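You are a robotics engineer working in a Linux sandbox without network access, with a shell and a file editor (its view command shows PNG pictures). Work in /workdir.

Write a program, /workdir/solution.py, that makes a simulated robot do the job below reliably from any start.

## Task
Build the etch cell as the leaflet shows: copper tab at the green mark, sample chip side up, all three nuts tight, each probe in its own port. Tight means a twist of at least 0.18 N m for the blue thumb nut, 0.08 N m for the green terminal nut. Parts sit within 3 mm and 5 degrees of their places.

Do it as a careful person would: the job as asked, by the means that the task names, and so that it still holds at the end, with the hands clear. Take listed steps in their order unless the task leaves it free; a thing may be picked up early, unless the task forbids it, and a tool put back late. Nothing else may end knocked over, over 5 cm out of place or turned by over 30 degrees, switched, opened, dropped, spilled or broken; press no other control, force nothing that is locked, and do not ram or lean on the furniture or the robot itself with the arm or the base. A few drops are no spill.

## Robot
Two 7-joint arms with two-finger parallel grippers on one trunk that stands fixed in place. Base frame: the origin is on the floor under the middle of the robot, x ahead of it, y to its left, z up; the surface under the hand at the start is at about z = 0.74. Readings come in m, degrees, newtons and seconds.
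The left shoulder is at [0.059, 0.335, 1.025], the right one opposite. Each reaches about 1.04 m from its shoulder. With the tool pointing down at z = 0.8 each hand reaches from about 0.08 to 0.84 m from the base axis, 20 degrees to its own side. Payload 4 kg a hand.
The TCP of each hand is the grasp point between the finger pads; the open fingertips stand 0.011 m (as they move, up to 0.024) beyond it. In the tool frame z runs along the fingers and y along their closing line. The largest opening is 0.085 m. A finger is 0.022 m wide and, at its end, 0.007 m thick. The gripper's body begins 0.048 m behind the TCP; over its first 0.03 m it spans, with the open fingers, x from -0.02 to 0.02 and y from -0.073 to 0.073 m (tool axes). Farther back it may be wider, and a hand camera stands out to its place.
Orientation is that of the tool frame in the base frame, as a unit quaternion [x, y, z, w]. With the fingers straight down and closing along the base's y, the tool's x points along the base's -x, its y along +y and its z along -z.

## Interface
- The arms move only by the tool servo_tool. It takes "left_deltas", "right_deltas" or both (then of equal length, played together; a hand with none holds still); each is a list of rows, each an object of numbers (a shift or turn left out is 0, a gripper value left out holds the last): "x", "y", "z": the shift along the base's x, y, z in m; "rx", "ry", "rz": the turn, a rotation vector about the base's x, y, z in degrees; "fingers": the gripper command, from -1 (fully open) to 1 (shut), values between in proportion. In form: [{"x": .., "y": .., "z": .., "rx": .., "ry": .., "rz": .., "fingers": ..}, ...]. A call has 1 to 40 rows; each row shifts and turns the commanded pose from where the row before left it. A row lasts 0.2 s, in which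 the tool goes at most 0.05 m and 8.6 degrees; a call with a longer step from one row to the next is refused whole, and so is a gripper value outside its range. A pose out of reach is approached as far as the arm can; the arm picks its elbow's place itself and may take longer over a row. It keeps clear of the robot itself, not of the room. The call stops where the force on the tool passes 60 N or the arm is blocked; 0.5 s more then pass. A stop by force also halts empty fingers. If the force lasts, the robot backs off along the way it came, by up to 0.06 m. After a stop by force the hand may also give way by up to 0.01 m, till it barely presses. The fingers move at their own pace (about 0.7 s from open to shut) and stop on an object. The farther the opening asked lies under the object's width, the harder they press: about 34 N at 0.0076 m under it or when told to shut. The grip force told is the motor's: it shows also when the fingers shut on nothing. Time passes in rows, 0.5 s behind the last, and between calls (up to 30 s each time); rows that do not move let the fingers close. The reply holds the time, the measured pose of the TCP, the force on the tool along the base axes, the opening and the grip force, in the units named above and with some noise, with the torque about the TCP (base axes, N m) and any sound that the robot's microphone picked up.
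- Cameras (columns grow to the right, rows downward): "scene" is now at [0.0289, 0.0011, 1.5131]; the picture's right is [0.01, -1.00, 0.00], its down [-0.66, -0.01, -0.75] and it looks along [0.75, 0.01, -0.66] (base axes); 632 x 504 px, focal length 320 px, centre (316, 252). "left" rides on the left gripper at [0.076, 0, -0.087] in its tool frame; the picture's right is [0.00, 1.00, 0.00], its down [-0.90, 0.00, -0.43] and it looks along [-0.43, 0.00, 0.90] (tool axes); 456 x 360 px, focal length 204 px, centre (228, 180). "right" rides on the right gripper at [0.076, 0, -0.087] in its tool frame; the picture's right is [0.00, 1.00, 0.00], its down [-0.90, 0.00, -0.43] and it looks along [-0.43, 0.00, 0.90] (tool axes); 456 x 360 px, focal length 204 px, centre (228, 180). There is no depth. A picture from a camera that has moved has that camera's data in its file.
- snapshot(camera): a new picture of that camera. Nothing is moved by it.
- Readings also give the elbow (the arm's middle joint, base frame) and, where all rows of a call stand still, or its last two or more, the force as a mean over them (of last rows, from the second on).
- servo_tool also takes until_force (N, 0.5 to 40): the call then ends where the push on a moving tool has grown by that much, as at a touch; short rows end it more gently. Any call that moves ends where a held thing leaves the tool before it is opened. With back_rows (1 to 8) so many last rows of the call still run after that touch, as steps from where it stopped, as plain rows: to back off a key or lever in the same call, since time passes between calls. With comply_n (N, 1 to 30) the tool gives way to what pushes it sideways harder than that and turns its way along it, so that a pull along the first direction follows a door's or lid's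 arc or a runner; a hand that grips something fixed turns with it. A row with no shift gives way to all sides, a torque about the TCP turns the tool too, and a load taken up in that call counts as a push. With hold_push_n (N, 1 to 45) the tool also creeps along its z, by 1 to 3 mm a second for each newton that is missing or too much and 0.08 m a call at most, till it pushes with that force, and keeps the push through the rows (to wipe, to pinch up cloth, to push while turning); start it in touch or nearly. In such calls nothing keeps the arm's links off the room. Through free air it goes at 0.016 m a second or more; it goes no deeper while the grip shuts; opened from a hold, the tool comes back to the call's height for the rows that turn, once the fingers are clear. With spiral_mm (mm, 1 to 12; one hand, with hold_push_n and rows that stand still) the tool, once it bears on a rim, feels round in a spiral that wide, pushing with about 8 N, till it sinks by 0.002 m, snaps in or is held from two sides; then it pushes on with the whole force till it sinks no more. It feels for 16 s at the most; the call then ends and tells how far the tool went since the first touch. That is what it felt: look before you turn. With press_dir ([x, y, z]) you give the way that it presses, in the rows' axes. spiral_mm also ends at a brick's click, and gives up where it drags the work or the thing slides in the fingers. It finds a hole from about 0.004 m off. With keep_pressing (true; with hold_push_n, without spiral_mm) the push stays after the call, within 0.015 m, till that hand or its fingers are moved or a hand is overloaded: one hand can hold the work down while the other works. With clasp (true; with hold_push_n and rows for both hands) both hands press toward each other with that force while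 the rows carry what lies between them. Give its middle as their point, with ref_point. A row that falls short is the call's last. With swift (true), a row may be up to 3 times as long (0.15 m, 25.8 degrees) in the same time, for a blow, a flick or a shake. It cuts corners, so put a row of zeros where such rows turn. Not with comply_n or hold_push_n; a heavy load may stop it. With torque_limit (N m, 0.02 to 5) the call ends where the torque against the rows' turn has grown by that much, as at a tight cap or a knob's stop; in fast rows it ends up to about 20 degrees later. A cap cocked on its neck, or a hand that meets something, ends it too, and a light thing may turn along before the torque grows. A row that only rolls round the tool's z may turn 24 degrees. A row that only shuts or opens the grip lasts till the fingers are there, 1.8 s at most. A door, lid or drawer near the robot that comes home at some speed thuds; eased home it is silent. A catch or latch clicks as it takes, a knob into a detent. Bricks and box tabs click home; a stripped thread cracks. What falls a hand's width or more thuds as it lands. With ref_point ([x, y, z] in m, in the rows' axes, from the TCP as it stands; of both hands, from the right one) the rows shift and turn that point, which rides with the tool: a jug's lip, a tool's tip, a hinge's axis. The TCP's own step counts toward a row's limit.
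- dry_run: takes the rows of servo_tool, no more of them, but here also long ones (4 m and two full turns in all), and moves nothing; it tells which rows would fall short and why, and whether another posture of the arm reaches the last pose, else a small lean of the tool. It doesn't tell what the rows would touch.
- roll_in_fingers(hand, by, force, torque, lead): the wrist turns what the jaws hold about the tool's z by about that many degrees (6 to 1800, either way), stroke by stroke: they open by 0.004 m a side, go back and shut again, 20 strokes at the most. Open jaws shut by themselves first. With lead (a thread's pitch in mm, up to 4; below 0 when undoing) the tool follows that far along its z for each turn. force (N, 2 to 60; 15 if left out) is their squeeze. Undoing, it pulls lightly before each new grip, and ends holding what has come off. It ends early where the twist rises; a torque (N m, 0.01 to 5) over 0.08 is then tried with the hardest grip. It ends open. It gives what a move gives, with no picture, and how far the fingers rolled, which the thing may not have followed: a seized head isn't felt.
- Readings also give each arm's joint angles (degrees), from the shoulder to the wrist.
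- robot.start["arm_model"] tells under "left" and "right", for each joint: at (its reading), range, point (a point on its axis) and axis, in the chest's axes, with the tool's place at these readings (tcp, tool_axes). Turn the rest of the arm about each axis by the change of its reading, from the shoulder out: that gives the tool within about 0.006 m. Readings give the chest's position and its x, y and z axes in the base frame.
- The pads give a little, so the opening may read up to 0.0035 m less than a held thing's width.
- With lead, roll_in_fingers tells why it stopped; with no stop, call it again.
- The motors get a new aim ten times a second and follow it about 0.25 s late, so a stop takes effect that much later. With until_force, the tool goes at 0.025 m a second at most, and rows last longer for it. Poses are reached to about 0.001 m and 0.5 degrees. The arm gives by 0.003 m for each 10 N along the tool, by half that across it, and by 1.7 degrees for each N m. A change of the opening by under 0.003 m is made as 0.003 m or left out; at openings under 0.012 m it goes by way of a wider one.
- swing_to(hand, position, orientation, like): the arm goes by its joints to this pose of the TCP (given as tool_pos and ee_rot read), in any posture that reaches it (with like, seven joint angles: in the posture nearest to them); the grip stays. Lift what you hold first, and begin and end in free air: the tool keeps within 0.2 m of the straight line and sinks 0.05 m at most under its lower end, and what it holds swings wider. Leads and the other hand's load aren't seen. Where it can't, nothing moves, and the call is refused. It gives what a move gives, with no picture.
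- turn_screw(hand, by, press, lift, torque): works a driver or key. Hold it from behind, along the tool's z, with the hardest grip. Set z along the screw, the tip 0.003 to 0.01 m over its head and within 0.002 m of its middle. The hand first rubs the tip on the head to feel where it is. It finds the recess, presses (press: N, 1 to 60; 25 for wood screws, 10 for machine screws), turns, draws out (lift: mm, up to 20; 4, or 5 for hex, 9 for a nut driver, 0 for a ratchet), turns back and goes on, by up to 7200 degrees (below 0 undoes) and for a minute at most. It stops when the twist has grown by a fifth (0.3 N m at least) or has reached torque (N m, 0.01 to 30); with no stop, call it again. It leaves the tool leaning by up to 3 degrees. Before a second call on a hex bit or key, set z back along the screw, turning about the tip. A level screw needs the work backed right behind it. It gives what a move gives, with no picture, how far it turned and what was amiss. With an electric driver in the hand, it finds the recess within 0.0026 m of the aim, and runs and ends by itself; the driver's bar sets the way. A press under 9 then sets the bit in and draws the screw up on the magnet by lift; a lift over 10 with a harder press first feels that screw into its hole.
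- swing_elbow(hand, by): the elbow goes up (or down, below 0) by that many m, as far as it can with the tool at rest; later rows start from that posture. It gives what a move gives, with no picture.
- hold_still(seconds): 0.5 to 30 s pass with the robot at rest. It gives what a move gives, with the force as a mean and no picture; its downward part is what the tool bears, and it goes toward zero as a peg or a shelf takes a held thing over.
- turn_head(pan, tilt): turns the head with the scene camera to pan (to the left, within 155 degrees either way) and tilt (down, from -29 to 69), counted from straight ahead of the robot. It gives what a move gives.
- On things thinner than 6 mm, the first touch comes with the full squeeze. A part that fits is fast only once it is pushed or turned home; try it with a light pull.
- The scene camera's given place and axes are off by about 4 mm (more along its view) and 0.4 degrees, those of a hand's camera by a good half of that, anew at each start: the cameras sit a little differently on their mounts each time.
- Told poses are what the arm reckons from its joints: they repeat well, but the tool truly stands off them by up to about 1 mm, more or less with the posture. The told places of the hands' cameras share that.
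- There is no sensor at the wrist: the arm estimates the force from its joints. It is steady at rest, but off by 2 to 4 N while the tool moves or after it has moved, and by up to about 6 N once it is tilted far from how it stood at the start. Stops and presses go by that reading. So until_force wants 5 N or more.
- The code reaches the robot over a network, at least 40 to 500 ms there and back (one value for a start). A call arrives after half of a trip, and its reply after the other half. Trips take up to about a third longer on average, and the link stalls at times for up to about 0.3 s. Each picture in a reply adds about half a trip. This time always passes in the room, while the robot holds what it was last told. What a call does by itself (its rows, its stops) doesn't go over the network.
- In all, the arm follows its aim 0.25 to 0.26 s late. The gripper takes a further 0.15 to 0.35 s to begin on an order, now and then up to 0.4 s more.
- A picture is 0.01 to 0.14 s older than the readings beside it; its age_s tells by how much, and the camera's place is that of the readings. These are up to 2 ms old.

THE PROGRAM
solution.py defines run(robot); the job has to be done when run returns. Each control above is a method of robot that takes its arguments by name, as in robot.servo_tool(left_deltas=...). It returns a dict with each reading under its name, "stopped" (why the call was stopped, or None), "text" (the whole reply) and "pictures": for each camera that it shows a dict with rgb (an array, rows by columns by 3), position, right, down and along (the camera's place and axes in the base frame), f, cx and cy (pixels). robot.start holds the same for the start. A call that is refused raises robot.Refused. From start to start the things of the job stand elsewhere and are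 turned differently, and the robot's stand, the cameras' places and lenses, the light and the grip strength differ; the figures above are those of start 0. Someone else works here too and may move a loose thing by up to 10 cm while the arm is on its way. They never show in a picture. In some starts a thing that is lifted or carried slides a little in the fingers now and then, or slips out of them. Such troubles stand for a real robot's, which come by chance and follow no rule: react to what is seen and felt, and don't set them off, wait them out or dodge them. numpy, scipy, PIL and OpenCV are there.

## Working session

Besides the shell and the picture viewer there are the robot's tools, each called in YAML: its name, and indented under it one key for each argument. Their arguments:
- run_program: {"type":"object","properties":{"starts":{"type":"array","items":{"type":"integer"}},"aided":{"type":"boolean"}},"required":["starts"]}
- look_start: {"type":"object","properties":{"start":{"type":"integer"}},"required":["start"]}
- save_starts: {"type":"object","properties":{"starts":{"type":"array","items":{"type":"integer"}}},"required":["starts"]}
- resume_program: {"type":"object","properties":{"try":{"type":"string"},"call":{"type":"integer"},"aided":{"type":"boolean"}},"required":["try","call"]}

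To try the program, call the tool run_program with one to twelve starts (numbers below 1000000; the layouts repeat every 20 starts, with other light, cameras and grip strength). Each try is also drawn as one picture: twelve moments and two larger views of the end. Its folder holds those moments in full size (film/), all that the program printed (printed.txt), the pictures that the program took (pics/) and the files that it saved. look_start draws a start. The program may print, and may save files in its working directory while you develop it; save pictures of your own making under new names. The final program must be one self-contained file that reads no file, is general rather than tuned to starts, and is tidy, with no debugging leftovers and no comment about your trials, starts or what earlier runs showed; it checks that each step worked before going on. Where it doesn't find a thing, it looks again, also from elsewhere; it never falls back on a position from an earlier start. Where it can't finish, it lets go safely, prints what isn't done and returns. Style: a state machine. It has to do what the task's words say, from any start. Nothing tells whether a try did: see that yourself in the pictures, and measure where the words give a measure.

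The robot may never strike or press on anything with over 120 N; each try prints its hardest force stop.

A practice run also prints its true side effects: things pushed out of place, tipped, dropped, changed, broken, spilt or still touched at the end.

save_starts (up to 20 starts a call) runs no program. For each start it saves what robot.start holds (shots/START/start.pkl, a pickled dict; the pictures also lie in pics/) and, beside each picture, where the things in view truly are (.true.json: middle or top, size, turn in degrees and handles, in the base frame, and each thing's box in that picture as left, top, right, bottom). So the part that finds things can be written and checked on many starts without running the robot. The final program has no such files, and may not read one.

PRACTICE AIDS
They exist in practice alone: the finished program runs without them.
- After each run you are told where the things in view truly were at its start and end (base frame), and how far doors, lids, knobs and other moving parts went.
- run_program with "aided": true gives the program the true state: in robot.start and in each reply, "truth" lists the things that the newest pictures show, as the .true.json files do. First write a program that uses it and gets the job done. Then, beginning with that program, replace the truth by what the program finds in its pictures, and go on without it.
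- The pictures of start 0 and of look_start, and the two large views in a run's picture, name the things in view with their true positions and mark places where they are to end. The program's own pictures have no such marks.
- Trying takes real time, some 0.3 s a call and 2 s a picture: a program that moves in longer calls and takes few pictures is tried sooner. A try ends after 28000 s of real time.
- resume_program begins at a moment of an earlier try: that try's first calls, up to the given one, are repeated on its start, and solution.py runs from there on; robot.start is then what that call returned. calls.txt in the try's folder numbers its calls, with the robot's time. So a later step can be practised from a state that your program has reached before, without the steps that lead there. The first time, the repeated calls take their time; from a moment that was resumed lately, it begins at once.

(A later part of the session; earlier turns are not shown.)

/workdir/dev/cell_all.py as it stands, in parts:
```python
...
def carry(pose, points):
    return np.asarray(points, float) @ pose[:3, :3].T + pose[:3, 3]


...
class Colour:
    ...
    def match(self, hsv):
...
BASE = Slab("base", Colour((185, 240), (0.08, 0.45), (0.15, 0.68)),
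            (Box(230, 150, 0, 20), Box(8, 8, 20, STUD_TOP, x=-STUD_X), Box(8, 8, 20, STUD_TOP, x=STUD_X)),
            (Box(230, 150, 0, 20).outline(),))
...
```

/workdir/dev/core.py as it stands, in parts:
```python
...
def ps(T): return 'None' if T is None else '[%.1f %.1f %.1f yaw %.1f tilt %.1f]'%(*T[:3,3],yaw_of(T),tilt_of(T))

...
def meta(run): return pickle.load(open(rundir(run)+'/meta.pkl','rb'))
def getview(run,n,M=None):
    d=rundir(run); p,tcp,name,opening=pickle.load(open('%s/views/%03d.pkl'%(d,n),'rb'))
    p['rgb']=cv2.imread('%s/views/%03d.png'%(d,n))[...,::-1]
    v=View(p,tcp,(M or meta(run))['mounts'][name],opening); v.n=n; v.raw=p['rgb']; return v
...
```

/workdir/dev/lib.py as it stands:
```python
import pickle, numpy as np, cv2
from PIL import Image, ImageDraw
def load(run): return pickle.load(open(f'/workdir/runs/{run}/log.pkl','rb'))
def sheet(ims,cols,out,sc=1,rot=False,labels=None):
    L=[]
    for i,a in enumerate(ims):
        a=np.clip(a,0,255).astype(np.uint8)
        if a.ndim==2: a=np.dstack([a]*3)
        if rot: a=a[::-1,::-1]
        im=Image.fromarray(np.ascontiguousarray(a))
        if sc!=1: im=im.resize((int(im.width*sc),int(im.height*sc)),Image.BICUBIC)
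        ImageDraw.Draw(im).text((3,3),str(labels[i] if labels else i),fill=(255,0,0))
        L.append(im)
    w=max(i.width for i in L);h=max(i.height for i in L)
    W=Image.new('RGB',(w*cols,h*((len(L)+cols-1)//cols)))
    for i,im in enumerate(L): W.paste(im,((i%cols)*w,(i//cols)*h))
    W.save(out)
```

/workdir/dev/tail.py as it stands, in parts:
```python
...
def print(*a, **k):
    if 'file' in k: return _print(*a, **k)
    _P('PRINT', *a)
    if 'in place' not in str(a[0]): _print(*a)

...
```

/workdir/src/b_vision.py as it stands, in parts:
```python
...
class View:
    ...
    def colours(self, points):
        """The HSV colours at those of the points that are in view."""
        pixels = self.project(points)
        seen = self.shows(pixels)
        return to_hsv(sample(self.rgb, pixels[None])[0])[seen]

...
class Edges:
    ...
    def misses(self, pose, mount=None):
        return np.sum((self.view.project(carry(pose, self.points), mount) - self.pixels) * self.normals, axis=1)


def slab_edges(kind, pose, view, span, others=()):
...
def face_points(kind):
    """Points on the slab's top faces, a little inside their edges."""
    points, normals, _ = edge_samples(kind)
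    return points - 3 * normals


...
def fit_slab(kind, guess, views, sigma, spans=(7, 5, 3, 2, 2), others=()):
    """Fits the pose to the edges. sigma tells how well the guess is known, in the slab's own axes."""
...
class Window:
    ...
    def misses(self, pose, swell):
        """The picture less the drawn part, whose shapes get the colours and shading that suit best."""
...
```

```bash
cd /workdir && cat src/c_arm.py src/d_plan.py src/e_world.py
```

```text
# ---------------------------------------------------------------------------------------------
# Moving the arms
# ---------------------------------------------------------------------------------------------

class Trouble(Exception):
    """A step did not work out."""


class Link:
    """The robot's controls and its newest readings."""

    def __init__(self, robot):
        self.robot = robot
        self.readings = dict(robot.start)

    def call(self, control, **arguments):
        try:
            reply = getattr(self.robot, control)(**arguments)
        except self.robot.Refused as refusal:
            raise Trouble(f"{control} was refused: {refusal}") from refusal
        self.readings.update(reply)
        return reply


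WRIST_BACK = 309.5      # from the TCP to the middle of the wrist
REACH = 724.0           # from the shoulder to the wrist, with the elbow still a little bent
POSTURES = {"left": [0, 45, -45, 70, 35, 75, 50], "right": [-20, 40, -60, 90, 35, 70, 50]}


def rows_between(poses):
    return [dict(zip(("x", "y", "z", "rx", "ry", "rz"),
                     map(float, (*(end[:3, 3] - start[:3, 3]) / 1000, *turn_between(start, end)))))
            for start, end in zip(poses, poses[1:])]


class Hand:
    def __init__(self, link, name):
        self.link, self.name = link, name
        self.side = 1 if name == "left" else -1
        shoulder = np.dot(link.readings["arm_model"][name]["point"][1], link.readings["chest axes"])
        self.shoulder = 1000 * (shoulder + link.readings["chest position"])
        self.mount = np.zeros(6)
        self.parked = False

    def reading(self, what):
        return self.link.readings[f"{self.name}_{what}"]

    @property
    def pose(self):
        return frame(1000 * np.array(self.reading("tool_pos")),
                     Rotation.from_quat(self.reading("ee_rot")).as_rotvec(degrees=True))

    @property
    def opening(self):
        return 1000 * self.reading("opening")

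    def holds(self, width):
        return width - 5 < self.opening < width + 3

    def look(self):
        """Lets the arm settle and takes a picture."""
        self.link.call("hold_still", seconds=0.5)
        picture = self.link.call("snapshot", camera=self.name)["pictures"][self.name]
        return View(picture, self.pose[:3, 3], self.mount, self.opening)

    # Where the arm can go

    def arm(self, pose):
        """From the shoulder to the wrist."""
        return pose[:3, 3] - WRIST_BACK * pose[:3, 2] - self.shoulder

    def attitude(self, pose):
        """The tool's lean as a rotation vector, and its roll: 0 with the camera toward the shoulder."""
        lean = turn_onto(-UP, pose[:3, 2])
        yaw = bearing(-(frame(turn=-lean) @ pose)[:3, 0])
        return lean, (self.side * (yaw - bearing(self.arm(pose))) + 32) % 360 - 32

    def upright(self, position, roll=90.0):
        return tool_pose(position, bearing(position - self.shoulder) + self.side * roll)

    def within_reach(self, pose):
        """The pose, drawn toward the shoulder at its height as far as need be."""
        arm = self.arm(pose)
        excess = norm(arm[:2]) - np.sqrt(max((REACH + 4) ** 2 - arm[2] ** 2, 0))
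        return shifted(pose, -max(excess, 0) * heading(bearing(arm)))

    def path(self, start, goal, step):
        """Poses from start to goal, eased at both ends, that don't turn the last joint through its stop."""
        def place(pose):
            lean, roll = self.attitude(pose)
            return np.array([*pose[:3, 3], *lean, bearing(self.arm(pose)) + self.side * roll])

        first, change = place(start), place(goal) - place(start)
        count = int(1.5 * max(norm(change[:3]) / step, (norm(change[3:6]) + abs(change[6])) / 8)) + 2
        shares = np.linspace(0, 1, count + 1)[1:]
        places = first + np.outer(shares ** 2 * (3 - 2 * shares), change)
        return [self.within_reach(frame(p[:3], p[3:6]) @ tool_pose((0, 0, 0), p[6])) for p in places]

    def can_follow(self, poses):
        """Asks the robot whether the arm gets through these poses, one after the other."""
        route = [self.pose]
        for pose in poses:
            route += self.path(route[-1], pose, 1000)[::-6][::-1]
        reply = self.link.call("dry_run", **{f"{self.name}_deltas": rows_between(route)[:40]})
        return "joint" not in reply["text"]

    # Moves

    def servo(self, rows, **options):
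        """Plays the rows; returns why they were stopped, if they were."""
        self.parked = False
        for first in range(0, len(rows), 40):
            stopped = self.link.call("servo_tool", **{f"{self.name}_deltas": rows[first:first + 40]}, **options)["stopped"]
            if stopped:
                return stopped
        return None

    def move(self, *goals, step=45.0):
        """Goes through free air by way of these poses."""
        route = [self.pose]
        for goal in goals:
            route += self.path(route[-1], goal, step)
        stopped = self.servo(rows_between(route))
        if stopped or norm(self.pose[:3, 3] - route[-1][:3, 3]) > 5:
            raise Trouble(f"the {self.name} hand did not get where it was sent: {stopped or 'it fell short'}")

    def travel(self, goal, height, step=45.0):
        """Goes up till the TCP is at least this high, across, and down to the goal."""
        start = self.pose
        corners = [at_height(pose, height) for pose in (start, goal) if pose[2, 3] < height - 3]
        self.move(*corners, goal, step=step)

    def feel(self, goal, step, force=7.0):
        """Goes straight to the goal in short steps; returns whether it got there without a touch."""
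        start = self.pose
        way, turn = goal[:3, 3] - start[:3, 3], turn_between(start, goal)
        count = int(max(norm(way) / step, norm(turn) / 2)) + 1
        poses = [shifted(turned(start, share * turn, start[:3, 3]), share * way) for share in np.linspace(0, 1, count + 1)]
        return not self.servo(rows_between(poses), until_force=force)

    def set_fingers(self, opening):
        self.servo([{"fingers": float(np.clip(1 - 2 * opening / WIDEST, -1, 1))}])

    def swing(self, pose):
        """Goes to the pose by the joints, into the arm's usual posture."""
        self.link.call("swing_to", hand=self.name, position=(pose[:3, 3] / 1000).tolist(),
                       orientation=Rotation.from_matrix(pose[:3, :3]).as_quat().tolist(), like=POSTURES[self.name])

    def park(self):
        if not self.parked:
            self.swing(tool_pose((420, self.side * 520, 980), self.side * 90))
            self.parked = True


# ---------------------------------------------------------------------------------------------
# Choosing a grasp
# ---------------------------------------------------------------------------------------------

FINGER_GAP = 5.0        # on each side of a part, with the fingers open round it
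TIP_GAP = 1.1           # between the fingertips and what a part lies on
LIFT = 55.0


def room_among(things, points, padding):
    """The smallest gap between the points and the things, each taken as a column that stands on the table."""
    if np.any(points[:, 2] - padding < TABLE_Z + 0.5):
        return 0.0
    room = 20.0
    for thing in things:
        hull = carry(thing.pose, thing.kind.hull())
        near = np.all((points > (*hull.min(axis=0)[:2] - 30, 0)) & (points < hull.max(axis=0) + 30), axis=1)
        if not near.any():
            continue
        if isinstance(thing.kind, Round):
            middle = hull.mean(axis=0)
            gaps = norm((points[near] - middle)[:, :2], axis=1) - norm((hull - middle)[:, :2], axis=1).max()
            columns = [(gaps, points[near, 2] - hull[:, 2].max())]
        else:
            x, y, z = carry(inv(thing.pose), points[near]).T
            columns = [(np.hypot((abs(x - box.x) - box.length / 2).clip(0), (abs(y - box.y) - box.width / 2).clip(0)),
                        z - box.top) for box in thing.kind.boxes]
        for gaps, heights in columns:
            room = np.min((gaps - padding[near])[heights - padding[near] < 0.5], initial=room)
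    return room


def hand_room(things, tool, width):
    """The room that the hand has there, with the fingers shut on this width or open round it."""
    return min(room_among(things, carry(tool, points), padding)
               for points, padding in (hand_points(width + 2 * FINGER_GAP), tip_points(width)))


@dataclass
class Plan:
    hand: Hand
    grip: np.ndarray    # the tool's pose in the part's frame
    start: np.ndarray   # the part's pose as it is taken
    goal: np.ndarray    # and as it is let go


@dataclass(eq=False)
class Target:
    """Where a part may be put."""
    poses: list
    entry: float = 0.0
    lowest_tips: float = TIP_GAP    # over the part's lowest point
    along_axis: bool = False        # whether the tool has to be in line with the part


def stances(hand, poses, grip, lift):
    """Those of the part's poses at which the arm can hold it by this grip, each with a cost, the best first."""
    result = []
    for pose in poses:
        tool = pose @ grip
        if tool[2, 2] > -0.33:
            continue
        lean, roll = hand.attitude(tool)
        reach = norm(hand.arm(raised(tool, lift)))
        outward = -tool[:3, 2] @ heading(bearing(hand.arm(tool)))
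        if 300 < reach < REACH and 20 < roll < 270 and outward < 0.5:
            result.append((norm(lean) / 10 + (abs(roll - 110) / 70) ** 2 + max(reach - 695, 0) / 10 + 4 * max(outward, 0), pose))
    return sorted(result, key=lambda stance: stance[0])


def grip_band(kind):
    """The middle and the half height of the band of the part's side that the fingers may take."""
    low, high = (kind.low, kind.high) if isinstance(kind, Round) else (kind.boxes[0].bottom, kind.boxes[0].top)
    half = min(high - low, 20) / 2
    return high - half, half


def grips(kind, target):
    """Grips that have the edge of the fingertips at the middle of the band, each with a cost."""
    middle, _ = grip_band(kind)
    if isinstance(kind, Round):
        sites, pitches = [(0, 0)], (0,) if target.along_axis else range(-180, 180, 5)
    else:
        sites = product((-27, 27) if kind is COPPER else (-24, -12, 0, 12, 24), (0, 180))
        pitches = np.arange(-25, 25.1, 2.5)
    for (x, yaw), pitch in product(sites, pitches):
        yield abs(x) / 10, tool_pose((x, 0, middle), yaw, pitch) @ frame((0, 0, -fingertip(kind.width)))


def deepest(kind, pose, grip, lowest_tips):
    """How much deeper the grip can be before the fingertips come too near to what the part rests on."""
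    tool = pose @ grip
    tips = carry(tool, [(x, 0, fingertip(kind.width)) for x in (-PAD_HALF, PAD_HALF)])
    return (tips[:, 2].min() - carry(pose, kind.hull())[:, 2].min() - lowest_tips) / -tool[2, 2]


def overlap(kind, grip):
    """Over what height the pads bear on the part's side."""
    middle, half = grip_band(kind)
    tips = carry(grip, (0, 0, fingertip(kind.width)))
    xs = (0,) if isinstance(kind, Round) else tips[0] + np.linspace(-9, 9, 7)
    x, _, z = carry(inv(grip), [(x, 0, middle + z) for x in xs for z in np.linspace(-half, half, 81)]).T
    return 2 * half * np.mean((abs(x) < PAD_HALF - 1.5) & (z < fingertip(kind.width)))


def roomiest(options, grip, kind, things):
    """The cheapest of the stances in which the hand has room, with its cost."""
    best = (np.inf, None)
    for cost, pose in options:
        if cost >= best[0]:
            break
        room = hand_room(things, pose @ grip, kind.width)
        if isinstance(kind, Slab):
            points, padding = hand_points(kind.width + 2 * FINGER_GAP)
            room = min(room, 2 * room_among([Thing(kind, pose)], carry(pose @ grip, points), padding))
        if room > 1.5:
            best = min(best, (cost + 0.6 * max(8 - room, 0), pose), key=lambda stance: stance[0])
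    return best


def plan_moves(thing, target, hands, obstacles):
    """Ways for one hand to take the thing to the target, the best first."""
    kind = thing.kind
    starts = [thing.pose] if isinstance(kind, Slab) else spun(thing.pose)
    shifts = (0,) if isinstance(kind, Slab) or target.along_axis else (0, -3, 3, -6, 6)
    options = []
    for hand, (grip_cost, shallow) in product(hands, list(grips(kind, target))):
        picks = stances(hand, starts, shallow, LIFT)
        places = picks and stances(hand, target.poses, shallow, target.entry + 15)
        for shift in shifts if places else ():
            grip = shallow @ frame((shift, 0, 0))
            depth = min(grip_band(kind)[1], deepest(kind, picks[0][1], grip, TIP_GAP),
                        deepest(kind, places[0][1], grip, target.lowest_tips))
            for less in (0, 2, 4):
                deep = grip @ frame((0, 0, depth - less))
                bearing_height = overlap(kind, deep)
                if bearing_height > 1.9:
                    cost = grip_cost + abs(shift) / 3 + less / 2 + 20 / bearing_height
                    options.append((cost + picks[0][0] + places[0][0], cost, hand, deep, picks, places))
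    found = []
    for bound, cost, hand, grip, picks, places in sorted(options, key=lambda option: option[0]):
        while found and found[0][0] <= bound:
            yield found.pop(0)[1]
        pick_cost, start = roomiest(picks, grip, kind, obstacles)
        place_cost, goal = roomiest(places if start is not None else (), grip, kind, obstacles)
        if goal is not None:
            found.append((cost + pick_cost + place_cost, Plan(hand, grip, start, goal)))
            found.sort(key=lambda entry: entry[0])
    yield from (plan for _, plan in found)


def spun(pose):
    """The poses in which a round part looks the same."""
    return [pose @ level((0, 0, 0), yaw) for yaw in range(0, 360, 15)]


def free_spot(base, obstacles, radius):
    """A place on the bare table in front of the base, for both hands."""
    def merit(spot):
        ring = np.vstack([circle(r, TABLE_Z + 1) for r in np.arange(0, radius + 1, 15)]) + (*spot, 0)
        return 20 * room_among(obstacles, ring, np.zeros(len(ring))) - norm(spot - base[:2, 3]) - abs(spot[1]) / 2

    return max((np.array(spot, float) for spot in product(range(330, 500, 20), range(-180, 181, 30))), key=merit)


# ---------------------------------------------------------------------------------------------
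# What is where
# ---------------------------------------------------------------------------------------------

GOOD_SLAB, GOOD_ROUND = 0.72, 0.8       # the quality from which a fit is believed


def believed(kind, fit):
    return fit.quality > (0.35 if kind is BLACK_PROBE else 0.65 if kind in PROBES else
                          GOOD_ROUND if isinstance(kind, Round) else GOOD_SLAB)


class World:
    def __init__(self):
        self.base, self.plate_tray, self.cell_tray = Thing(BASE), Thing(PLATE_TRAY), Thing(CELL_TRAY)
        self.parts = [Thing(step.kind) for step in STEPS]

    def things(self, but=None):
        """All things whose places are known."""
        things = [self.base, self.plate_tray, self.cell_tray, Thing(LEAFLET, self.cell_tray.pose), *self.parts]
        return [thing for thing in things if thing.pose is not None and thing is not but]

    def screens(self, but=None):
        """The things that can hide others."""
        return [thing for thing in self.things(but) if thing.kind is not LEAFLET]

    def top(self, but=None):
        return max((carry(thing.pose, thing.kind.hull())[:, 2].max() for thing in self.screens(but)), default=TABLE_Z)

    def host(self, step):
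        return next(thing for thing in (self.base, *self.parts) if thing.kind is step.host)

    def seat(self, step):
        return self.host(step).pose @ frame(step.seat)

    def move_base(self, pose):
        for thing in self.parts:
            if thing.seated:
                thing.pose = pose @ inv(self.base.pose) @ thing.pose
        self.base.pose = pose

    # Searching pictures

    def find_base(self, views):
        """Finds the base anywhere, and tells its ends apart by the green mark."""
        fits = [fit_slab(BASE, pose, views, (10, 10, 3, 0, 0, 5)) for pose in slab_candidates(BASE, views, TABLE_Z)]
        mark = np.array(list(product(np.linspace(-15, 15, 7), (-72, -70), (20,))))
        for fit in sorted(fits, key=lambda f: -f.quality):
            for pose in (fit.pose, fit.pose @ level((0, 0, 0), 180)):
                green = np.concatenate([GREEN.match(view.colours(carry(pose, mark))) for view in views])
                if fit.quality > 0.55 and green.sum() > max(5, 0.3 * len(green)):
                    self.move_base(pose)
                    return True
        return False

    def find_trays(self, views):
        """Finds the trays on either side of the base; their fittings stand at the far end."""
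        for pose in slab_candidates(CELL_TRAY, views, TABLE_Z):
            tray = self.plate_tray if pose[1, 3] > self.base.pose[1, 3] else self.cell_tray
            fit = fit_slab(tray.kind, pose if pose[0, 1] > 0 else pose @ level((0, 0, 0), 180), views, (10, 10, 0, 0, 0, 5))
            if tray.pose is None and fit.quality > 0.5:
                tray.pose = fit.pose

    def slots(self):
        if self.cell_tray.pose is None:
            return []
        return [self.cell_tray.pose @ frame((x, RACK.y, RACK.top - 44)) for x in RACK_X]

    def find(self, thing, views):
        """Looks for a loose part anywhere in the pictures."""
        kind, thing.pose = thing.kind, None
        if isinstance(kind, Slab):
            guesses = slab_candidates(kind, views, TABLE_Z + 12)
            fits = [self.fit(thing, guess, views) for guess in guesses]
            fits = sorted(fits, key=lambda f: -f.quality)
        else:
            in_rack = [self.fit(thing, slot, views) for slot in self.slots()
                       if kind in PROBES and not self.taken(kind, carry(slot, kind.middle * UP))]
            points = (point for z in (755, 790) for point in round_candidates(kind, views, z) if not self.taken(kind, point))
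            fits = chain(sorted(in_rack, key=lambda f: -f.quality),
                         (self.fit(thing, centred_at(kind, point), views) for point in points))
        for fit in fits:
            if believed(kind, fit) and in_workspace(fit.pose[:3, 3]) and not self.taken(kind, middle_of(kind, fit.pose)):
                thing.pose = fit.pose
                return True
        return False

    def taken(self, kind, point):
        """Whether another part of its sort is known to be at this point."""
        return any(isinstance(other.kind, type(kind)) and norm(middle_of(other.kind, other.pose) - point) < 11
                   for other in self.parts if other.pose is not None)

    def fit(self, thing, guess, views):
        """Fits a loose part that is within a centimetre of the guess."""
        kind, others = thing.kind, self.screens(but=thing)
        if isinstance(kind, Slab):
            fit = fit_slab(kind, guess, views, (10, 10, 8, 4, 4, 5), others=[t for t in others if t.kind is BODY])
        else:
            point = middle_of(kind, guess)
            views = nearest_views(views, point)
            if not views:
                return Fit(guess, 0.0)
            if kind in PROBES and any(norm(carry(slot, kind.middle * UP) - point) < 8 for slot in self.slots()):
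                return fit_round(kind, at_height(level(point), self.slots()[0][2, 3]), views, (3, 3, 0, 0, 0, 0), others=others)
            fit = fit_any_way_up(kind, point, views, others)
        return Fit(self.rested(kind, fit.pose), fit.quality)

    @staticmethod
    def rested(kind, pose):
        """The pose, set level on the table, a tray's floor or its rails if it is all but there."""
        axis = pose[:3, 2]
        for way, slack in ((UP, 1.5), (-UP, 8), (heading(bearing(axis)), 8)):
            turn = turn_onto(axis, way)
            if norm(turn) < slack:
                pose = turned(pose, turn, middle_of(kind, pose))
                lowest = carry(pose, kind.hull())[:, 2].min()
                gap = min((TABLE_Z + floor - lowest for floor in (0, TRAY_FLOOR, RAIL_TOP)), key=abs)
                return raised(pose, gap) if abs(gap) < 3 else pose
        return pose

    # Following the cell

    def sight_cell(self, view, held=None):
        """Measures the base anew, with what is on it; returns whether it was seen."""
        others = self.screens(but=self.base) + ([held] if held else [])
        fit = fit_slab(BASE, self.base.pose, [view], (3, 3, 1.5, 0, 0, 1), others=others)
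        if fit.quality > GOOD_SLAB:
            self.move_base(fit.pose)
        return fit.quality > GOOD_SLAB

    def sight_host(self, step, view, held):
        """Measures where the part that guides this step lies within its play."""
        host = self.host(step)
        if host is not self.base:
            fit = fit_slab(host.kind, host.pose, [view], (0.4, 0.4, 0, 0, 0, 0.3), (3, 2, 2), self.screens(but=host) + [held])
            if fit.quality > GOOD_SLAB:
                host.pose = fit.pose


def middle_of(kind, pose):
    return carry(pose, (kind.middle if isinstance(kind, Round) else kind.height / 2) * UP)
```

```bash
cd /workdir && cat src/f_job.py; cat dev/tail.py dev/build.sh dev/lg.sh dev/show.py dev/core.py
```

```text
# ---------------------------------------------------------------------------------------------
# The job
# ---------------------------------------------------------------------------------------------

class State(Enum):
    SURVEY = auto()
    NEXT_STEP = auto()
    LOCATE = auto()
    SEARCH = auto()
    CHOOSE = auto()
    PICK = auto()
    SET_DOWN = auto()
    ALIGN = auto()
    INSERT = auto()
    TIGHTEN = auto()
    CHECK = auto()
    RECOVER = auto()
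    FINISH = auto()
    DONE = auto()


SURVEY_PLACES = ((540, 40), (640, 190), (540, 330), (640, 450))     # for the left hand; mirrored for the right
MOST_TROUBLES = 8       # in one step


class Job:
    def __init__(self, robot):
        self.link = Link(robot)
        self.hands = [Hand(self.link, name) for name in ("left", "right")]
        self.hand = self.hands[0]
        self.world = World()
        self.state = State.SURVEY
        self.to_do = list(STEPS)
        self.thing = None       # the part of the current step
        self.views = []         # the current hand's newest pictures of it
        self.plan = None
        self.to_seat = False    # whether the plan takes the part to its seat, not just to a better place
        self.held = None        # the part's pose in the tool's frame
        self.troubles = self.moves = self.misses = 0

    def run(self):
        while self.state is not State.DONE:
            self.state = self.advance()

    def advance(self):
        try:
            return getattr(self, self.state.name.lower())()
        except Trouble as trouble:
            self.troubles += 1
            print(f"{self.step.kind.name}: {trouble}")
            if self.state is State.FINISH:
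                return State.DONE
            return State.RECOVER if self.troubles < MOST_TROUBLES else State.FINISH

    @property
    def step(self):
        return self.to_do[0] if self.to_do else STEPS[-1]

    # Helpers

    def use(self, hand):
        """Makes this the working hand, with the other one out of its way."""
        if hand is not self.hand:
            self.rise()
            self.views = []
        self.hand = hand
        for other in self.hands:
            if other is not hand:
                other.park()

    def clear_height(self):
        """The height of the TCP at which the hand, with what it holds, passes over everything."""
        hanging = 30.0 if self.held is None else max(30.0, norm(carry(self.held, self.thing.kind.hull())[:, 2:], axis=1).max())
        return self.world.top(but=self.thing if self.held is not None else None) + 15 + hanging

    def rise(self):
        if self.hand.pose[2, 3] < self.clear_height() - 3:
            self.hand.move(at_height(self.hand.pose, self.clear_height()))

    def travel(self, goal):
        self.hand.travel(goal, self.clear_height(), step=45.0 if self.held is None else 28.0)

    def look_from(self, pose):
        self.travel(pose)
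        return self.hand.look()

    def sweep(self, hand):
        """Pictures of the hand's half of the table."""
        self.use(hand)
        hand.set_fingers(WIDEST)
        return [self.look_from(hand.upright(np.array((x, hand.side * y, 950.0)))) for x, y in SURVEY_PLACES]

    def carried(self, view):
        """The held part where it was in this view."""
        return Thing(self.thing.kind, view.tool @ self.held)

    def measure_held(self, view):
        """Measures how the part sits in the fingers; returns how far its farthest point has slid."""
        kind, before = self.thing.kind, view.tool @ self.held
        if not self.hand.holds(kind.width):
            raise Trouble("it is no longer in the fingers")
        if isinstance(kind, Slab):
            fit = fit_slab(kind, before, [view], (4, 0.4, 3, 0.5, 4, 0.4))
        else:
            fit = fit_round(kind, before, [view], (3, 0.2, 0.5, 0.3, 3, 0))
        if not believed(kind, fit):
            raise Trouble("it does not sit in the fingers as it should")
        self.held = inv(view.tool) @ fit.pose
        return norm(carry(fit.pose, kind.hull()) - carry(before, kind.hull()), axis=1).max()

    def release(self):
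        self.thing.pose = self.hand.pose @ self.held
        self.held = None
        self.hand.set_fingers(self.thing.kind.width + 2 * FINGER_GAP)
        self.hand.feel(raised(self.hand.pose, 12), 4)

    def over_seat(self, height):
        """The tool's pose that has the held part at this height over its seat."""
        seat = self.world.seat(self.step)
        if isinstance(self.thing.kind, Round):
            goal = level(seat[:3, 3], yaw_of(self.plan.goal))
        else:
            goal = max((seat @ level((0, 0, 0), turn) for turn in self.thing.kind.turns),
                       key=lambda pose: pose[:3, 0] @ self.plan.goal[:3, 0])
        if self.step.twist:
            tool = goal @ self.plan.grip
            return shifted(tool, goal[:3, 3] + height * UP - (tool @ self.held)[:3, 3])
        return raised(goal, height) @ inv(self.held)

    def seat_target(self):
        step, kind, seat = self.step, self.thing.kind, raised(self.world.seat(self.step), self.step.drop)
        if isinstance(kind, Round):
            poses = spun(seat)
        else:
            poses = [max((seat @ level((0, 0, 0), turn) for turn in kind.turns),
                         key=lambda pose: pose[:3, 0] @ self.thing.pose[:3, 0])]
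        return Target(poses, step.entry - step.drop, step.lowest_tips, along_axis=bool(step.twist))

    def spot_targets(self):
        """Ways to set the part down in front of the base, the most useful first."""
        kind = self.thing.kind
        spot = free_spot(self.world.base.pose, self.world.things(but=self.thing), 110 if isinstance(kind, Slab) else 60)
        upright = level((*spot, TABLE_Z), yaw_of(self.world.base.pose))
        if isinstance(kind, Slab):
            return [Target([upright @ level((0, 0, 0), turn + side * off) for turn in kind.turns for side in (-1, 1)])
                    for off in (0, 45, 90)]
        lying = centred_at(kind, np.array((*spot, TABLE_Z + kind.width / 2)), (0, 90, 0))
        return [Target(spun(upright))] * (kind not in PROBES) + [Target([
            turned(lying, way * UP, middle_of(kind, lying)) @ level((0, 0, 0), over)
            for way in (60, 90, 120, 240, 270, 300) for over in (0, 180)])]

    # States

    def survey(self):
        """Finds the things of the job, and calibrates both cameras on the base."""
        world, views = self.world, []
        for hand in self.hands:
            hand.park()
        for hand in self.hands:
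            views += self.sweep(hand)
            if not world.find_base(views):
                raise Trouble("the base was not seen")
            over_base = world.base.pose[:3, 3] + 160 * UP
            fit = calibrate([self.look_from(hand.upright(over_base, roll)) for roll in (30, 100, 170, 240)], world.base.pose)
            if fit.quality < 0.7:
                raise Trouble(f"the {hand.name} camera could not be calibrated")
            world.move_base(fit.pose)
        world.find_trays(views)
        for thing in sorted(world.parts, key=lambda t: (isinstance(t.kind, Round), t.kind is BLACK_PROBE)):
            world.find(thing, views)
        return State.NEXT_STEP

    def next_step(self):
        if not self.to_do:
            return State.FINISH
        seat = self.world.seat(self.step)
        loose = [thing for thing in self.world.parts if thing.kind is self.step.kind and not thing.seated]
        self.thing = min(loose, key=lambda thing: np.inf if thing.pose is None else apart(thing.pose, seat))
        self.troubles = self.moves = 0
        self.plan = None
        return State.LOCATE

    def locate(self):
        """Looks at the part from two sides, close by."""
        thing = self.thing
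        if thing.pose is None:
            return State.SEARCH
        point, seat = middle_of(thing.kind, thing.pose), self.world.seat(self.step)[:3, 3]
        self.use(self.plan.hand if self.plan else min(self.hands, key=lambda hand: (
            max(norm((point - hand.shoulder)[:2]), 690), norm(seat - hand.shoulder))))
        hand = self.hand
        hand.set_fingers(WIDEST)
        over = at_height(hand.upright(point), max(point[2] + (125 if isinstance(thing.kind, Slab) else 100), self.clear_height()))
        self.views = [self.look_from(over @ frame((-15, aside, 0))) for aside in (-50, 50)]
        fit = self.world.fit(thing, thing.pose, self.views)
        if not believed(thing.kind, fit):
            print(f"{thing.kind.name}: it is not where it was")
            return State.SEARCH
        thing.pose = fit.pose
        return State.CHOOSE

    def search(self):
        """Looks for the part in the newest pictures, then all over the table."""
        self.plan = None
        self.moves += 1
        if self.moves > 10:
            raise Trouble("it keeps getting lost")
        if self.views and self.world.find(self.thing, self.views):
            return State.LOCATE
        views = []
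        for hand in sorted(self.hands, key=lambda hand: hand is not self.hand):
            views += self.sweep(hand)
            if self.world.find(self.thing, views):
                return State.LOCATE
        raise Trouble("it is nowhere to be seen")

    def plan_move(self):
        """The best way to the part's seat or, failing that, to a better place to take it from."""
        thing, world = self.thing, self.world
        direct = [self.seat_target()] if tilt_of(thing.pose) < 8 or thing.kind in (*PROBES, COPPER) else []
        for target in direct + self.spot_targets():
            for hand in sorted(self.hands, key=lambda hand: hand is not self.hand):
                for plan in islice(plan_moves(thing, target, [hand], world.things(but=thing)), 12):
                    take, leave = plan.start @ plan.grip, plan.goal @ plan.grip
                    if hand.can_follow([take, raised(take, LIFT), raised(leave, target.entry + 15), leave]):
                        return plan, target in direct
        raise Trouble("no way was found to take it")

    def choose(self):
        self.plan, self.to_seat = self.plan_move()
        self.thing.pose = self.plan.start
        return State.PICK if self.plan.hand is self.hand else State.LOCATE

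    def pick(self):
        hand, thing, kind, grip = self.hand, self.thing, self.thing.kind, self.plan.grip
        hand.set_fingers(kind.width + 2 * FINGER_GAP)
        view = self.look_from(raised(thing.pose @ grip, 32))
        others = self.world.screens(but=thing)
        if isinstance(kind, Slab):
            fit = fit_slab(kind, thing.pose, [view], (3, 3, 0, 0, 0, 2))
        else:
            fit = fit_round(kind, thing.pose, [view], (3, 3, 0, 0, 0, 0), others=others)
        if not believed(kind, fit) or apart(fit.pose, thing.pose) > 4:
            raise Trouble("it is no longer where it was seen")
        thing.pose = shifted(fit.pose, (thing.pose - fit.pose)[:3, 3] / 2)
        goal = thing.pose @ grip
        if not (hand.feel(raised(goal, 5), 4) and hand.feel(goal, 1.5)) and hand.pose[2, 3] > goal[2, 3] + 1.5:
            raise Trouble("the fingers met something on the way down")
        hand.set_fingers(0)
        if not hand.holds(kind.width):
            raise Trouble("the fingers did not get hold of it")
        # The fingers centre the part and turn it square to their pads.
        off = inv(goal) @ hand.pose
        self.held = inv(grip @ frame((off[0, 3], 0, off[2, 3]), (0, turn_between(np.eye(4), off)[1], 0)))
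        hand.move(raised(hand.pose, LIFT), step=14)
        self.measure_held(hand.look())
        self.misses = 0
        return State.ALIGN if self.to_seat else State.SET_DOWN

    def set_down(self):
        hand = self.hand
        self.measure_held(self.look_from(raised(self.plan.goal, 25) @ inv(self.held)))
        hand.feel(raised(self.plan.goal, 4) @ inv(self.held), 4)
        hand.feel(self.plan.goal @ inv(self.held), 1)
        self.release()
        self.plan = None
        self.moves += 1
        if self.moves > 10:
            raise Trouble("setting it down again and again does not help")
        return State.LOCATE

    def align(self):
        """Brings the part just over its guide, measuring both in the same pictures."""
        hand, world, step = self.hand, self.world, self.step
        goal = self.over_seat(step.entry + 8)
        view = self.look_from(at_height(goal, max(goal[2, 3], self.clear_height())))
        self.measure_held(view)
        if not world.sight_cell(view, self.carried(view)):
            raise Trouble("the base is not where it was")
        for height in (6, 4.5, 3, 1.5):
            if not hand.feel(self.over_seat(step.entry + height), 4):
                raise Trouble("it met something over its seat")
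            view = hand.look()
            self.measure_held(view)
            world.sight_cell(view, self.carried(view))
            world.sight_host(step, view, self.carried(view))
            tips = carry(self.held, step.kind.hull())
            if norm((carry(view.tool, tips) - carry(self.over_seat(step.entry + height), tips))[:, :2], axis=1).max() < 0.8:
                break
        return State.INSERT

    def insert(self):
        hand, step = self.hand, self.step
        if step.twist:
            hand.feel(self.over_seat(step.entry - 8), 1)
            return State.TIGHTEN
        height = max(step.entry - 7, step.drop)
        entered = hand.feel(self.over_seat(height), 1.2)
        slid = self.measure_held(hand.look())
        if not entered or slid > 2.5:
            return self.missed()
        if height > step.drop + 4:
            entered = hand.feel(self.over_seat(step.drop + 3), 3, force=9)
        if not (entered and hand.feel(self.over_seat(step.drop), 1)) and (hand.pose @ self.held)[2, 3] > self.world.seat(step)[2, 3] + step.drop + 2:
            return self.missed()
        self.release()
        return State.CHECK

    def missed(self):
        self.misses += 1
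        print(f"{self.step.kind.name}: it did not go in")
        self.hand.feel(at_height(self.hand.pose, self.over_seat(self.step.entry + 10)[2, 3]), 3, force=25)
        if self.misses > 2:
            raise Trouble("it does not go in")
        return State.ALIGN

    def tighten(self):
        return State.DONE

    def check(self):
        """Looks whether the part is in its seat."""
        hand, world, thing, kind = self.hand, self.world, self.thing, self.thing.kind
        hand.move(at_height(hand.pose, self.clear_height()))
        hand.set_fingers(WIDEST)
        view = hand.look()
        self.views = [view]
        world.sight_cell(view)
        seat = level(world.seat(self.step)[:3, 3], yaw_of(thing.pose))
        if isinstance(kind, Slab):
            fit = fit_slab(kind, seat, [view], (1, 1, 3, 1, 2, 1))
        else:
            fit = fit_round(kind, seat, [view], (0.5, 0.5, 3, 2, 2, 0), others=world.screens(but=thing))
        if not believed(kind, fit) or norm((fit.pose - seat)[:3, 3]) > 2.5 or tilt_of(fit.pose) > 4:
            raise Trouble("it is not in its seat")
        thing.pose, thing.seated = at_height(level(fit.pose[:3, 3], yaw_of(fit.pose)), seat[2, 3]), True
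        print(f"{kind.name}: in place")
        self.to_do.pop(0)
        return State.NEXT_STEP

    def recover(self):
        return State.DONE

    def finish(self):
        return State.DONE


def run(robot):
    Job(robot).run()


# ======================================= DEV ONLY ============================================
import os as _os, pickle as _pk, json as _js, time as _tm, traceback as _tb, sys as _sys, io as _io
_CFG = _js.load(open('/workdir/dev/cfg.json'))
_LOG = None
_N = [0]; _LAST = ['left']
def _P(*a):
    print(*a, file=_LOG, flush=True)
def _ps(T):
    return 'None' if T is None else '[%.1f %.1f %.1f y%.1f t%.1f]' % (*T[:3, 3], yaw_of(T), tilt_of(T))
def _d(a, b):
    d = inv(a) @ b
    return '(%.2f %.2f %.2f | %.1f %.1f %.1f)' % (*d[:3, 3], *turn_between(np.eye(4), d))
_print = print
def print(*a, **k):
    if 'file' in k: return _print(*a, **k)
    _P('PRINT', *a)
    if 'in place' not in str(a[0]): _print(*a)

_call = Link.call
def _logged_call(self, control, **kw):
    t = _tm.time()
    try:
        r = _call(self, control, **kw)
    except Trouble as e:
        _P('  REFUSED', control, e); raise
    if control != 'dry_run' or _CFG.get('count_dry', True): _N[0] += 1
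    h = kw.get('hand') or kw.get('camera') or ('left' if 'left_deltas' in kw else 'right')
    R = self.readings
    if control == 'snapshot':
        p = dict(r['pictures'][h]); cv2.imwrite('views/%03d.png' % _N[0], p.pop('rgb')[..., ::-1])
        _pk.dump((p, 1000 * np.array(R[h + '_tool_pos']), h, 1000 * R[h + '_opening']), open('views/%03d.pkl' % _N[0], 'wb'))
    elif control == 'hold_still' and kw['seconds'] == 0.5:
        h = _LAST[0]; _P('  #%d hold %s F %s' % (_N[0], np.round(np.array(R[h + '_tool_pos']) * 1000, 1).tolist(), R.get(h + '_mean force')))
    elif control == 'dry_run':
        _P('  #%d dry %s' % (_N[0], r['text'][:200]))
    else:
        rows = kw.get(h + '_deltas', []); _LAST[0] = h
        extra = {k: v for k, v in kw.items() if 'deltas' not in k and k not in ('hand', 'position', 'orientation', 'like')}
        _P('  #%d t%.0f %s %s n%d %s pos %s F %s open %.1f gf %.0f j %s %s' % (_N[0], R['time_s'], control[:5], h[0], len(rows), extra or '', np.round(np.array(R[h + '_tool_pos']) * 1000, 1).tolist(), R[h + '_contact_force'], 1000 * R[h + '_opening'], R[h + '_grasp_force'], [int(v) for v in R[h + '_joint angles']], 'STOP ' + r['stopped'][:110] if r['stopped'] else ''))
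        known = ('time_s', 'left', 'right', 'chest', 'head', 'stopped')
        rest = [l for l in r['text'].split('\n') if not l.startswith(known)]
        if rest: _P('     ', ' | '.join(rest)[:400])
    return r
Link.call = _logged_call

_look = Hand.look
def _logged_look(self):
    v = _look(self); v.n = _N[0]; v.opening = self.opening
    _META[v.n] = (self.name, v.opening)
    return v
Hand.look = _logged_look
_META = {}; _FITS = []
_DEPTH = [0]
def _wrap_fit(f, name):
    def g(kind, guess, views, *a, **k):
        _DEPTH[0] += 1
        try: fit = f(kind, guess, views, *a, **k)
        finally: _DEPTH[0] -= 1
        if not _DEPTH[0]:
            ns = [v.n for v in views]
            G = guess if np.ndim(guess) == 2 else centred_at(kind, guess)
            _P('    %s %s %s q%.2f %s d%s' % (name, kind.name, ns, fit.quality, _ps(fit.pose), _d(G, fit.pose)))
            _FITS.append((name, kind.name, ns, G, fit.pose, fit.quality))
        return fit
    return g
fit_slab = _wrap_fit(fit_slab, 'slab'); fit_round = _wrap_fit(fit_round, 'round'); fit_any_way_up = _wrap_fit(fit_any_way_up, 'any')
_cal = calibrate
def calibrate(views, base):
    f = _cal(views, base); _P('    calibrate', np.round(views[0].mount, 2), _ps(f.pose), 'q%.2f' % f.quality); return f

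_KINDS = {k.name: k for k in [BASE, PLATE_TRAY, CELL_TRAY, LEAFLET] + [s.kind for s in STEPS]}
class _Pickler(_pk.Pickler):
    def persistent_id(self, o):
        if isinstance(o, (Slab, Round)): return ('kind', o.name)
        if isinstance(o, Step): return ('step', STEPS.index(o))
        if isinstance(o, State): return ('state', o.name)
        if isinstance(o, Link): return ('link',)
        if isinstance(o, type) and o in (Job, Hand, World, Thing, Plan, Target): return ('cls', o.__name__)
        if isinstance(o, View): return ('view', o.n, o.mount)
def _save(job, name):
    with open(name, 'wb') as f: _Pickler(f).dump(job)
def _view(folder, n, mount):
    p, tcp, name, opening = _pk.load(open('%s/views/%03d.pkl' % (folder, n), 'rb'))
    p['rgb'] = cv2.imread('%s/views/%03d.png' % (folder, n))[..., ::-1]
    v = View(p, tcp, mount, opening); v.n = n
    return v
def _load(name, link):
    class U(_pk.Unpickler):
        def persistent_load(self, i):
            if i[0] == 'view':
                try: return _view(_os.path.dirname(_os.path.dirname(name)), i[1], i[2])
                except Exception: return None
            return {'kind': lambda: _KINDS[i[1]], 'step': lambda: STEPS[i[1]], 'state': lambda: State[i[1]], 'link': lambda: link, 'cls': lambda: globals()[i[1]]}[i[0]]()
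    job = U(open(name, 'rb')).load()
    job.views = [v for v in job.views if v is not None]
    return job

def run(robot):
    global _LOG
    _LOG = open('log.txt', 'w'); _os.makedirs('states', exist_ok=True); _os.makedirs('views', exist_ok=True)
    t0 = _tm.time()
    if _CFG.get('resume'):
        link = Link(robot); job = _load(_CFG['resume'], link)
        link.readings = {**_pk.load(open(_CFG['resume'] + '.r', 'rb')), **link.readings}
        _N[0] = int(_os.path.basename(_CFG['resume']).split('_')[0])
    else:
        job = Job(robot)
    if _CFG.get('patch'): exec(open(_CFG['patch']).read(), globals())
    try:
        while job.state is not State.DONE:
            name = 'states/%03d_%s' % (_N[0], job.state.name)
            _save(job, name); _pk.dump({k: v for k, v in job.link.readings.items() if k not in ('pictures', 'truth')}, open(name + '.r', 'wb'))
            _pk.dump(dict(meta=_META, fits=_FITS, mounts={h.name: h.mount for h in job.hands}), open('meta.pkl', 'wb'))
            _P('== %s %s call %d real %.0f' % (job.state.name, job.step.kind.name, _N[0], _tm.time() - t0))
            if job.state is State.PICK:
                p = job.plan; _P('    plan', p.hand.name, 'seat' if job.to_seat else 'spot', 'grip', _d(np.eye(4) @ DOWN, p.grip), 'take', _ps(p.start @ p.grip @ DOWN), 'leave', _ps(p.goal @ p.grip @ DOWN))
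            if job.state is State.NEXT_STEP and len(job.to_do) == len(STEPS):
                for t in job.world.things(): _P('    found', t.kind.name, _ps(t.pose))
                miss = [t.kind.name for t in job.world.parts if t.pose is None]
                if miss: _print('not found in survey', miss)
            if _CFG.get('stop') and job.state.name == _CFG['stop'][0] and len(STEPS) - len(job.to_do) >= _CFG['stop'][1]: break
            job.state = job.advance()
    except Exception:
        _P(_tb.format_exc()); _print(_tb.format_exc()[-700:])
    _pk.dump(dict(meta=_META, fits=_FITS, mounts={h.name: h.mount for h in job.hands}), open('meta.pkl', 'wb'))
    _print('steps done', len(STEPS) - len(job.to_do), 'calls', _N[0], 'real %.0f' % (_tm.time() - t0))
#!/bin/bash
# build.sh dev '{"stop":["NEXT_STEP",0]}' | build.sh final
cd /workdir
if [ "$1" = dev ]; then cat src/*.py dev/tail.py > solution.py; echo "${2:-{\}}" > dev/cfg.json; else cat src/*.py > solution.py; fi
python3 -m py_compile solution.py && rm -rf __pycache__
#!/bin/bash
# lg.sh RUN from_call to_call : part of the log
f=$(ls -d /workdir/runs/$1* | head -1)/log.txt
awk -v a=$2 -v b=${3:-99999} '{ if (match($0,/^  #[0-9]+/)) n=substr($1,2)+0; if (n>=a && n<=b) print }' $f | grep -v " hold " | sed "s/{'until_force': \([0-9]*\)[.0]*}/u\1/; s/servo //; s/, /,/g; s/ j \[[^]]*\]//; s/the force on the tool changed by as much as was asked.*/force/" | cut -c1-${4:-170}
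# show.py RUN cols scale n[,crop]... : views with the last fits drawn (rotated 180); crop 'c' = centre half
from core import *
run=sys.argv[1]; run=int(run) if run.isdigit() else run; M=meta(run); ims=[]; sc=float(sys.argv[3])
for a in sys.argv[4:]:
    n=int(a.rstrip('cn')); v=getview(run,n,M); last={}
    for name,k,ns,G,P,q in M['fits']:
        if n in ns and (q>.3 or k not in last): last[k]=P
    v.rgb=np.float32(v.raw)
    if 'c' in a:
        im=overlay(v,[] if 'n' in a else [(KINDS[k],P) for k,P in last.items()],2*sc); h,w=im.shape[:2]; im=im[h//6:h//6+h//2,w//4:w*3//4]
    else: im=overlay(v,[] if 'n' in a else [(KINDS[k],P) for k,P in last.items()],sc)
    ims.append(im)
sheet(ims,int(sys.argv[2]),'/workdir/pics/a.png',1,True,sys.argv[4:])
import os,glob
os.environ['OMP_NUM_THREADS']='1'
exec(compile(''.join(open(f).read() for f in sorted(glob.glob('/workdir/src/*.py'))),'/workdir/dev/cell_all.py','exec'))
open('/workdir/dev/cell_all.py','w').write(''.join(open(f).read() for f in sorted(glob.glob('/workdir/src/*.py'))))
import pickle,json,time
from lib import sheet,load
np.set_printoptions(precision=2,suppress=True,linewidth=200)
def overlay(view,items,sc=2):
    im=cv2.resize(view.rgb,None,fx=sc,fy=sc,interpolation=cv2.INTER_CUBIC).clip(0,255).astype(np.uint8).copy()
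    for kind,pose in items:
        if pose is None: continue
        P=edge_samples(kind)[0] if isinstance(kind,Slab) else kind.hull()
        for u in (view.project(carry(pose,P))+.5)*sc-.5:
            if 0<=u[0]<im.shape[1]-1 and 0<=u[1]<im.shape[0]-1: im[int(round(u[1])),int(round(u[0]))]=(255,0,255)
    return im
def ps(T): return 'None' if T is None else '[%.1f %.1f %.1f yaw %.1f tilt %.1f]'%(*T[:3,3],yaw_of(T),tilt_of(T))

import sys
def rundir(n): return sorted(glob.glob('/workdir/runs/%03d_*'%n))[0] if isinstance(n,int) else glob.glob('/workdir/runs/'+n+'*')[0]
def meta(run): return pickle.load(open(rundir(run)+'/meta.pkl','rb'))
def getview(run,n,M=None):
    d=rundir(run); p,tcp,name,opening=pickle.load(open('%s/views/%03d.pkl'%(d,n),'rb'))
    p['rgb']=cv2.imread('%s/views/%03d.png'%(d,n))[...,::-1]
    v=View(p,tcp,(M or meta(run))['mounts'][name],opening); v.n=n; v.raw=p['rgb']; return v
KINDS={k.name:k for k in [BASE,PLATE_TRAY,CELL_TRAY,LEAFLET]+[s.kind for s in STEPS]}
```

```bash
cd /workdir && dev/lg.sh 007 0 | head -40; ls runs/007_start2/views; cd dev && python3 show.py 7 2 1 6 9 12 15
```

```text
== SURVEY copper plate call 0 real 0
  #1 t3 swing l n0  pos [419.5,520.6,980.0] F [1.1,-1.1,0.1] open 85.2 gf 0 
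  #2 t6 swing r n0  pos [419.7,-520.9,980.0] F [0.0,-1.2,0.7] open 85.2 gf 0 
  #3 t7 l n1  pos [419.9,520.1,980.2] F [0.8,-0.7,0.6] open 85.2 gf 0 
  #4 t12 l n18  pos [540.4,40.1,949.2] F [-0.8,2.4,-0.1] open 85.2 gf 0 
  #7 t16 l n7  pos [639.9,189.9,949.2] F [-1.7,-0.7,-0.5] open 85.2 gf 0 
  #10 t20 l n7  pos [540.2,329.9,950.4] F [-0.4,1.7,-0.8] open 85.2 gf 0 
  #13 t24 l n7  pos [640.0,450.2,950.4] F [-0.1,0.0,-0.4] open 85.2 gf 0 
    slab base [6,9,12,15] q0.35 [677.1 -37.0 738.5 y95.2 t0.0] d(-1.34 -2.93 -1.54 | 0.0 0.0 -0.8)
    slab base [6,9,12,15] q0.20 [700.6 604.5 740.4 y89.8 t0.0] d(4.41 1.54 0.39 | 0.0 0.0 1.8)
    slab base [6,9,12,15] q0.15 [670.8 31.1 738.6 y95.0 t0.0] d(-4.95 -0.68 -1.37 | 0.0 0.0 3.0)
PRINT copper plate: the base was not seen
== RECOVER copper plate call 15 real 19
006.pkl
006.png
009.pkl
009.png
012.pkl
012.png
015.pkl
015.png
```

View /workdir/pics/a.png

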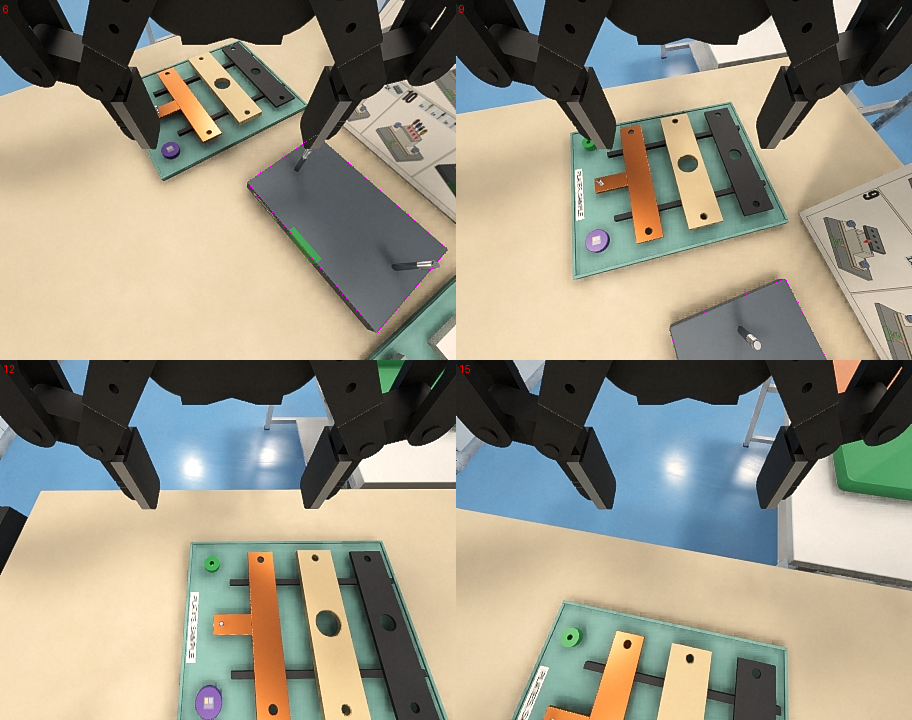

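```bash
cd /workdir/dev && cat > t8.py <<'E'
from core import *
M=meta(7); vs=[getview(7,n,M) for n in (6,9,12,15)]
pose=M['fits'][0][4]
for v in vs[:2]:
    c=v.colours(carry(pose,face_points(BASE))); print(np.percentile(c,[5,25,50,75,95],axis=0), BASE.colour.match(c).mean())
    e=slab_edges(BASE,pose,v,2); print(e.sought,len(e.points),np.sum(np.abs(e.misses(pose))<.7+e.noise), np.round(e.misses(pose),1))
for v in vs[:2]:
    f=fit_slab(BASE,pose,[v],(10,10,3,0,0,5)); print(ps(f.pose),f.quality)
E
python3 t8.py
```

```text
[[117.87   0.01   0.34]
 [171.6    0.03   0.36]
 [199.07   0.05   0.41]
 [204.82   0.08   0.45]
 [208.94   0.54   0.64]] 0.16087158
137 137 137 [-0.   0.  -0.1 -0.  -0.  -0.1 -0.1 -0.1 -0.  -0.   0.  -0.1 -0.   0.  -0.   0.   0.  -0.1 -0.  -0.   0.   0.  -0.  -0.  -0.  -0.   0.   0.  -0.   0.   0.   0.   0.1 -0.   0.   0.   0.  -0.   0.1
  0.   0.  -0.   0.1  0.   0.1 -0.  -0.  -0.1 -0.  -0.  -0.  -0.  -0.1  0.   0.  -0.1 -0.1 -0.1 -0.1 -0.1 -0.1  0.  -0.   0.  -1.7  0.5  0.5  0.5  0.7  0.6  0.6  0.6  0.5  0.6  0.5  0.6  0.5  0.4
  0.4  0.4  0.4  0.5  0.6  0.1  0.4  0.2  0.2  0.3  0.1  0.2  0.2  0.7  0.4  0.5  0.4  0.5  0.5  0.5  0.6  0.5  0.5  0.5  0.4  0.5  0.4  0.5  0.5  0.5  0.5 -1.   0.2  0.1  0.   0.1  0.1  0.1  0.1
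  0.  -0.   0.   0.1  0.1 -0.  -0.   0.  -0.   0.  -0.  -0.1 -0.  -0.1 -0.1 -0.1 -0.1 -0.1 -0.1 -0. ]
[[196.2    0.03   0.41]
 [201.47   0.05   0.44]
 [203.85   0.06   0.46]
 [207.17   0.07   0.51]
 [209.83   0.08   0.53]] 0.20213738
51 51 50 [ 0.2  0.2  0.2  0.2  0.1  0.1  0.2 -0.   0.3  0.1  0.1  0.2  0.1  0.1  0.1  0.1 -0.4  0.5  0.4  0.4  0.4  0.5  0.4  0.4  0.4  0.3  0.5  0.4  0.5  0.4  0.4  0.4  0.3  0.4  0.4  0.4  0.5  0.4  0.5
  0.5  0.5  0.4  0.4  0.3  0.4 -1.7  0.3  0.1  0.2  0.1  0. ]
[677.2 -37.0 738.4 yaw 95.1 tilt 0.0] 0.33848537841852566
[677.2 -37.5 737.9 yaw 95.2 tilt 0.0] 0.4847497344017029
```

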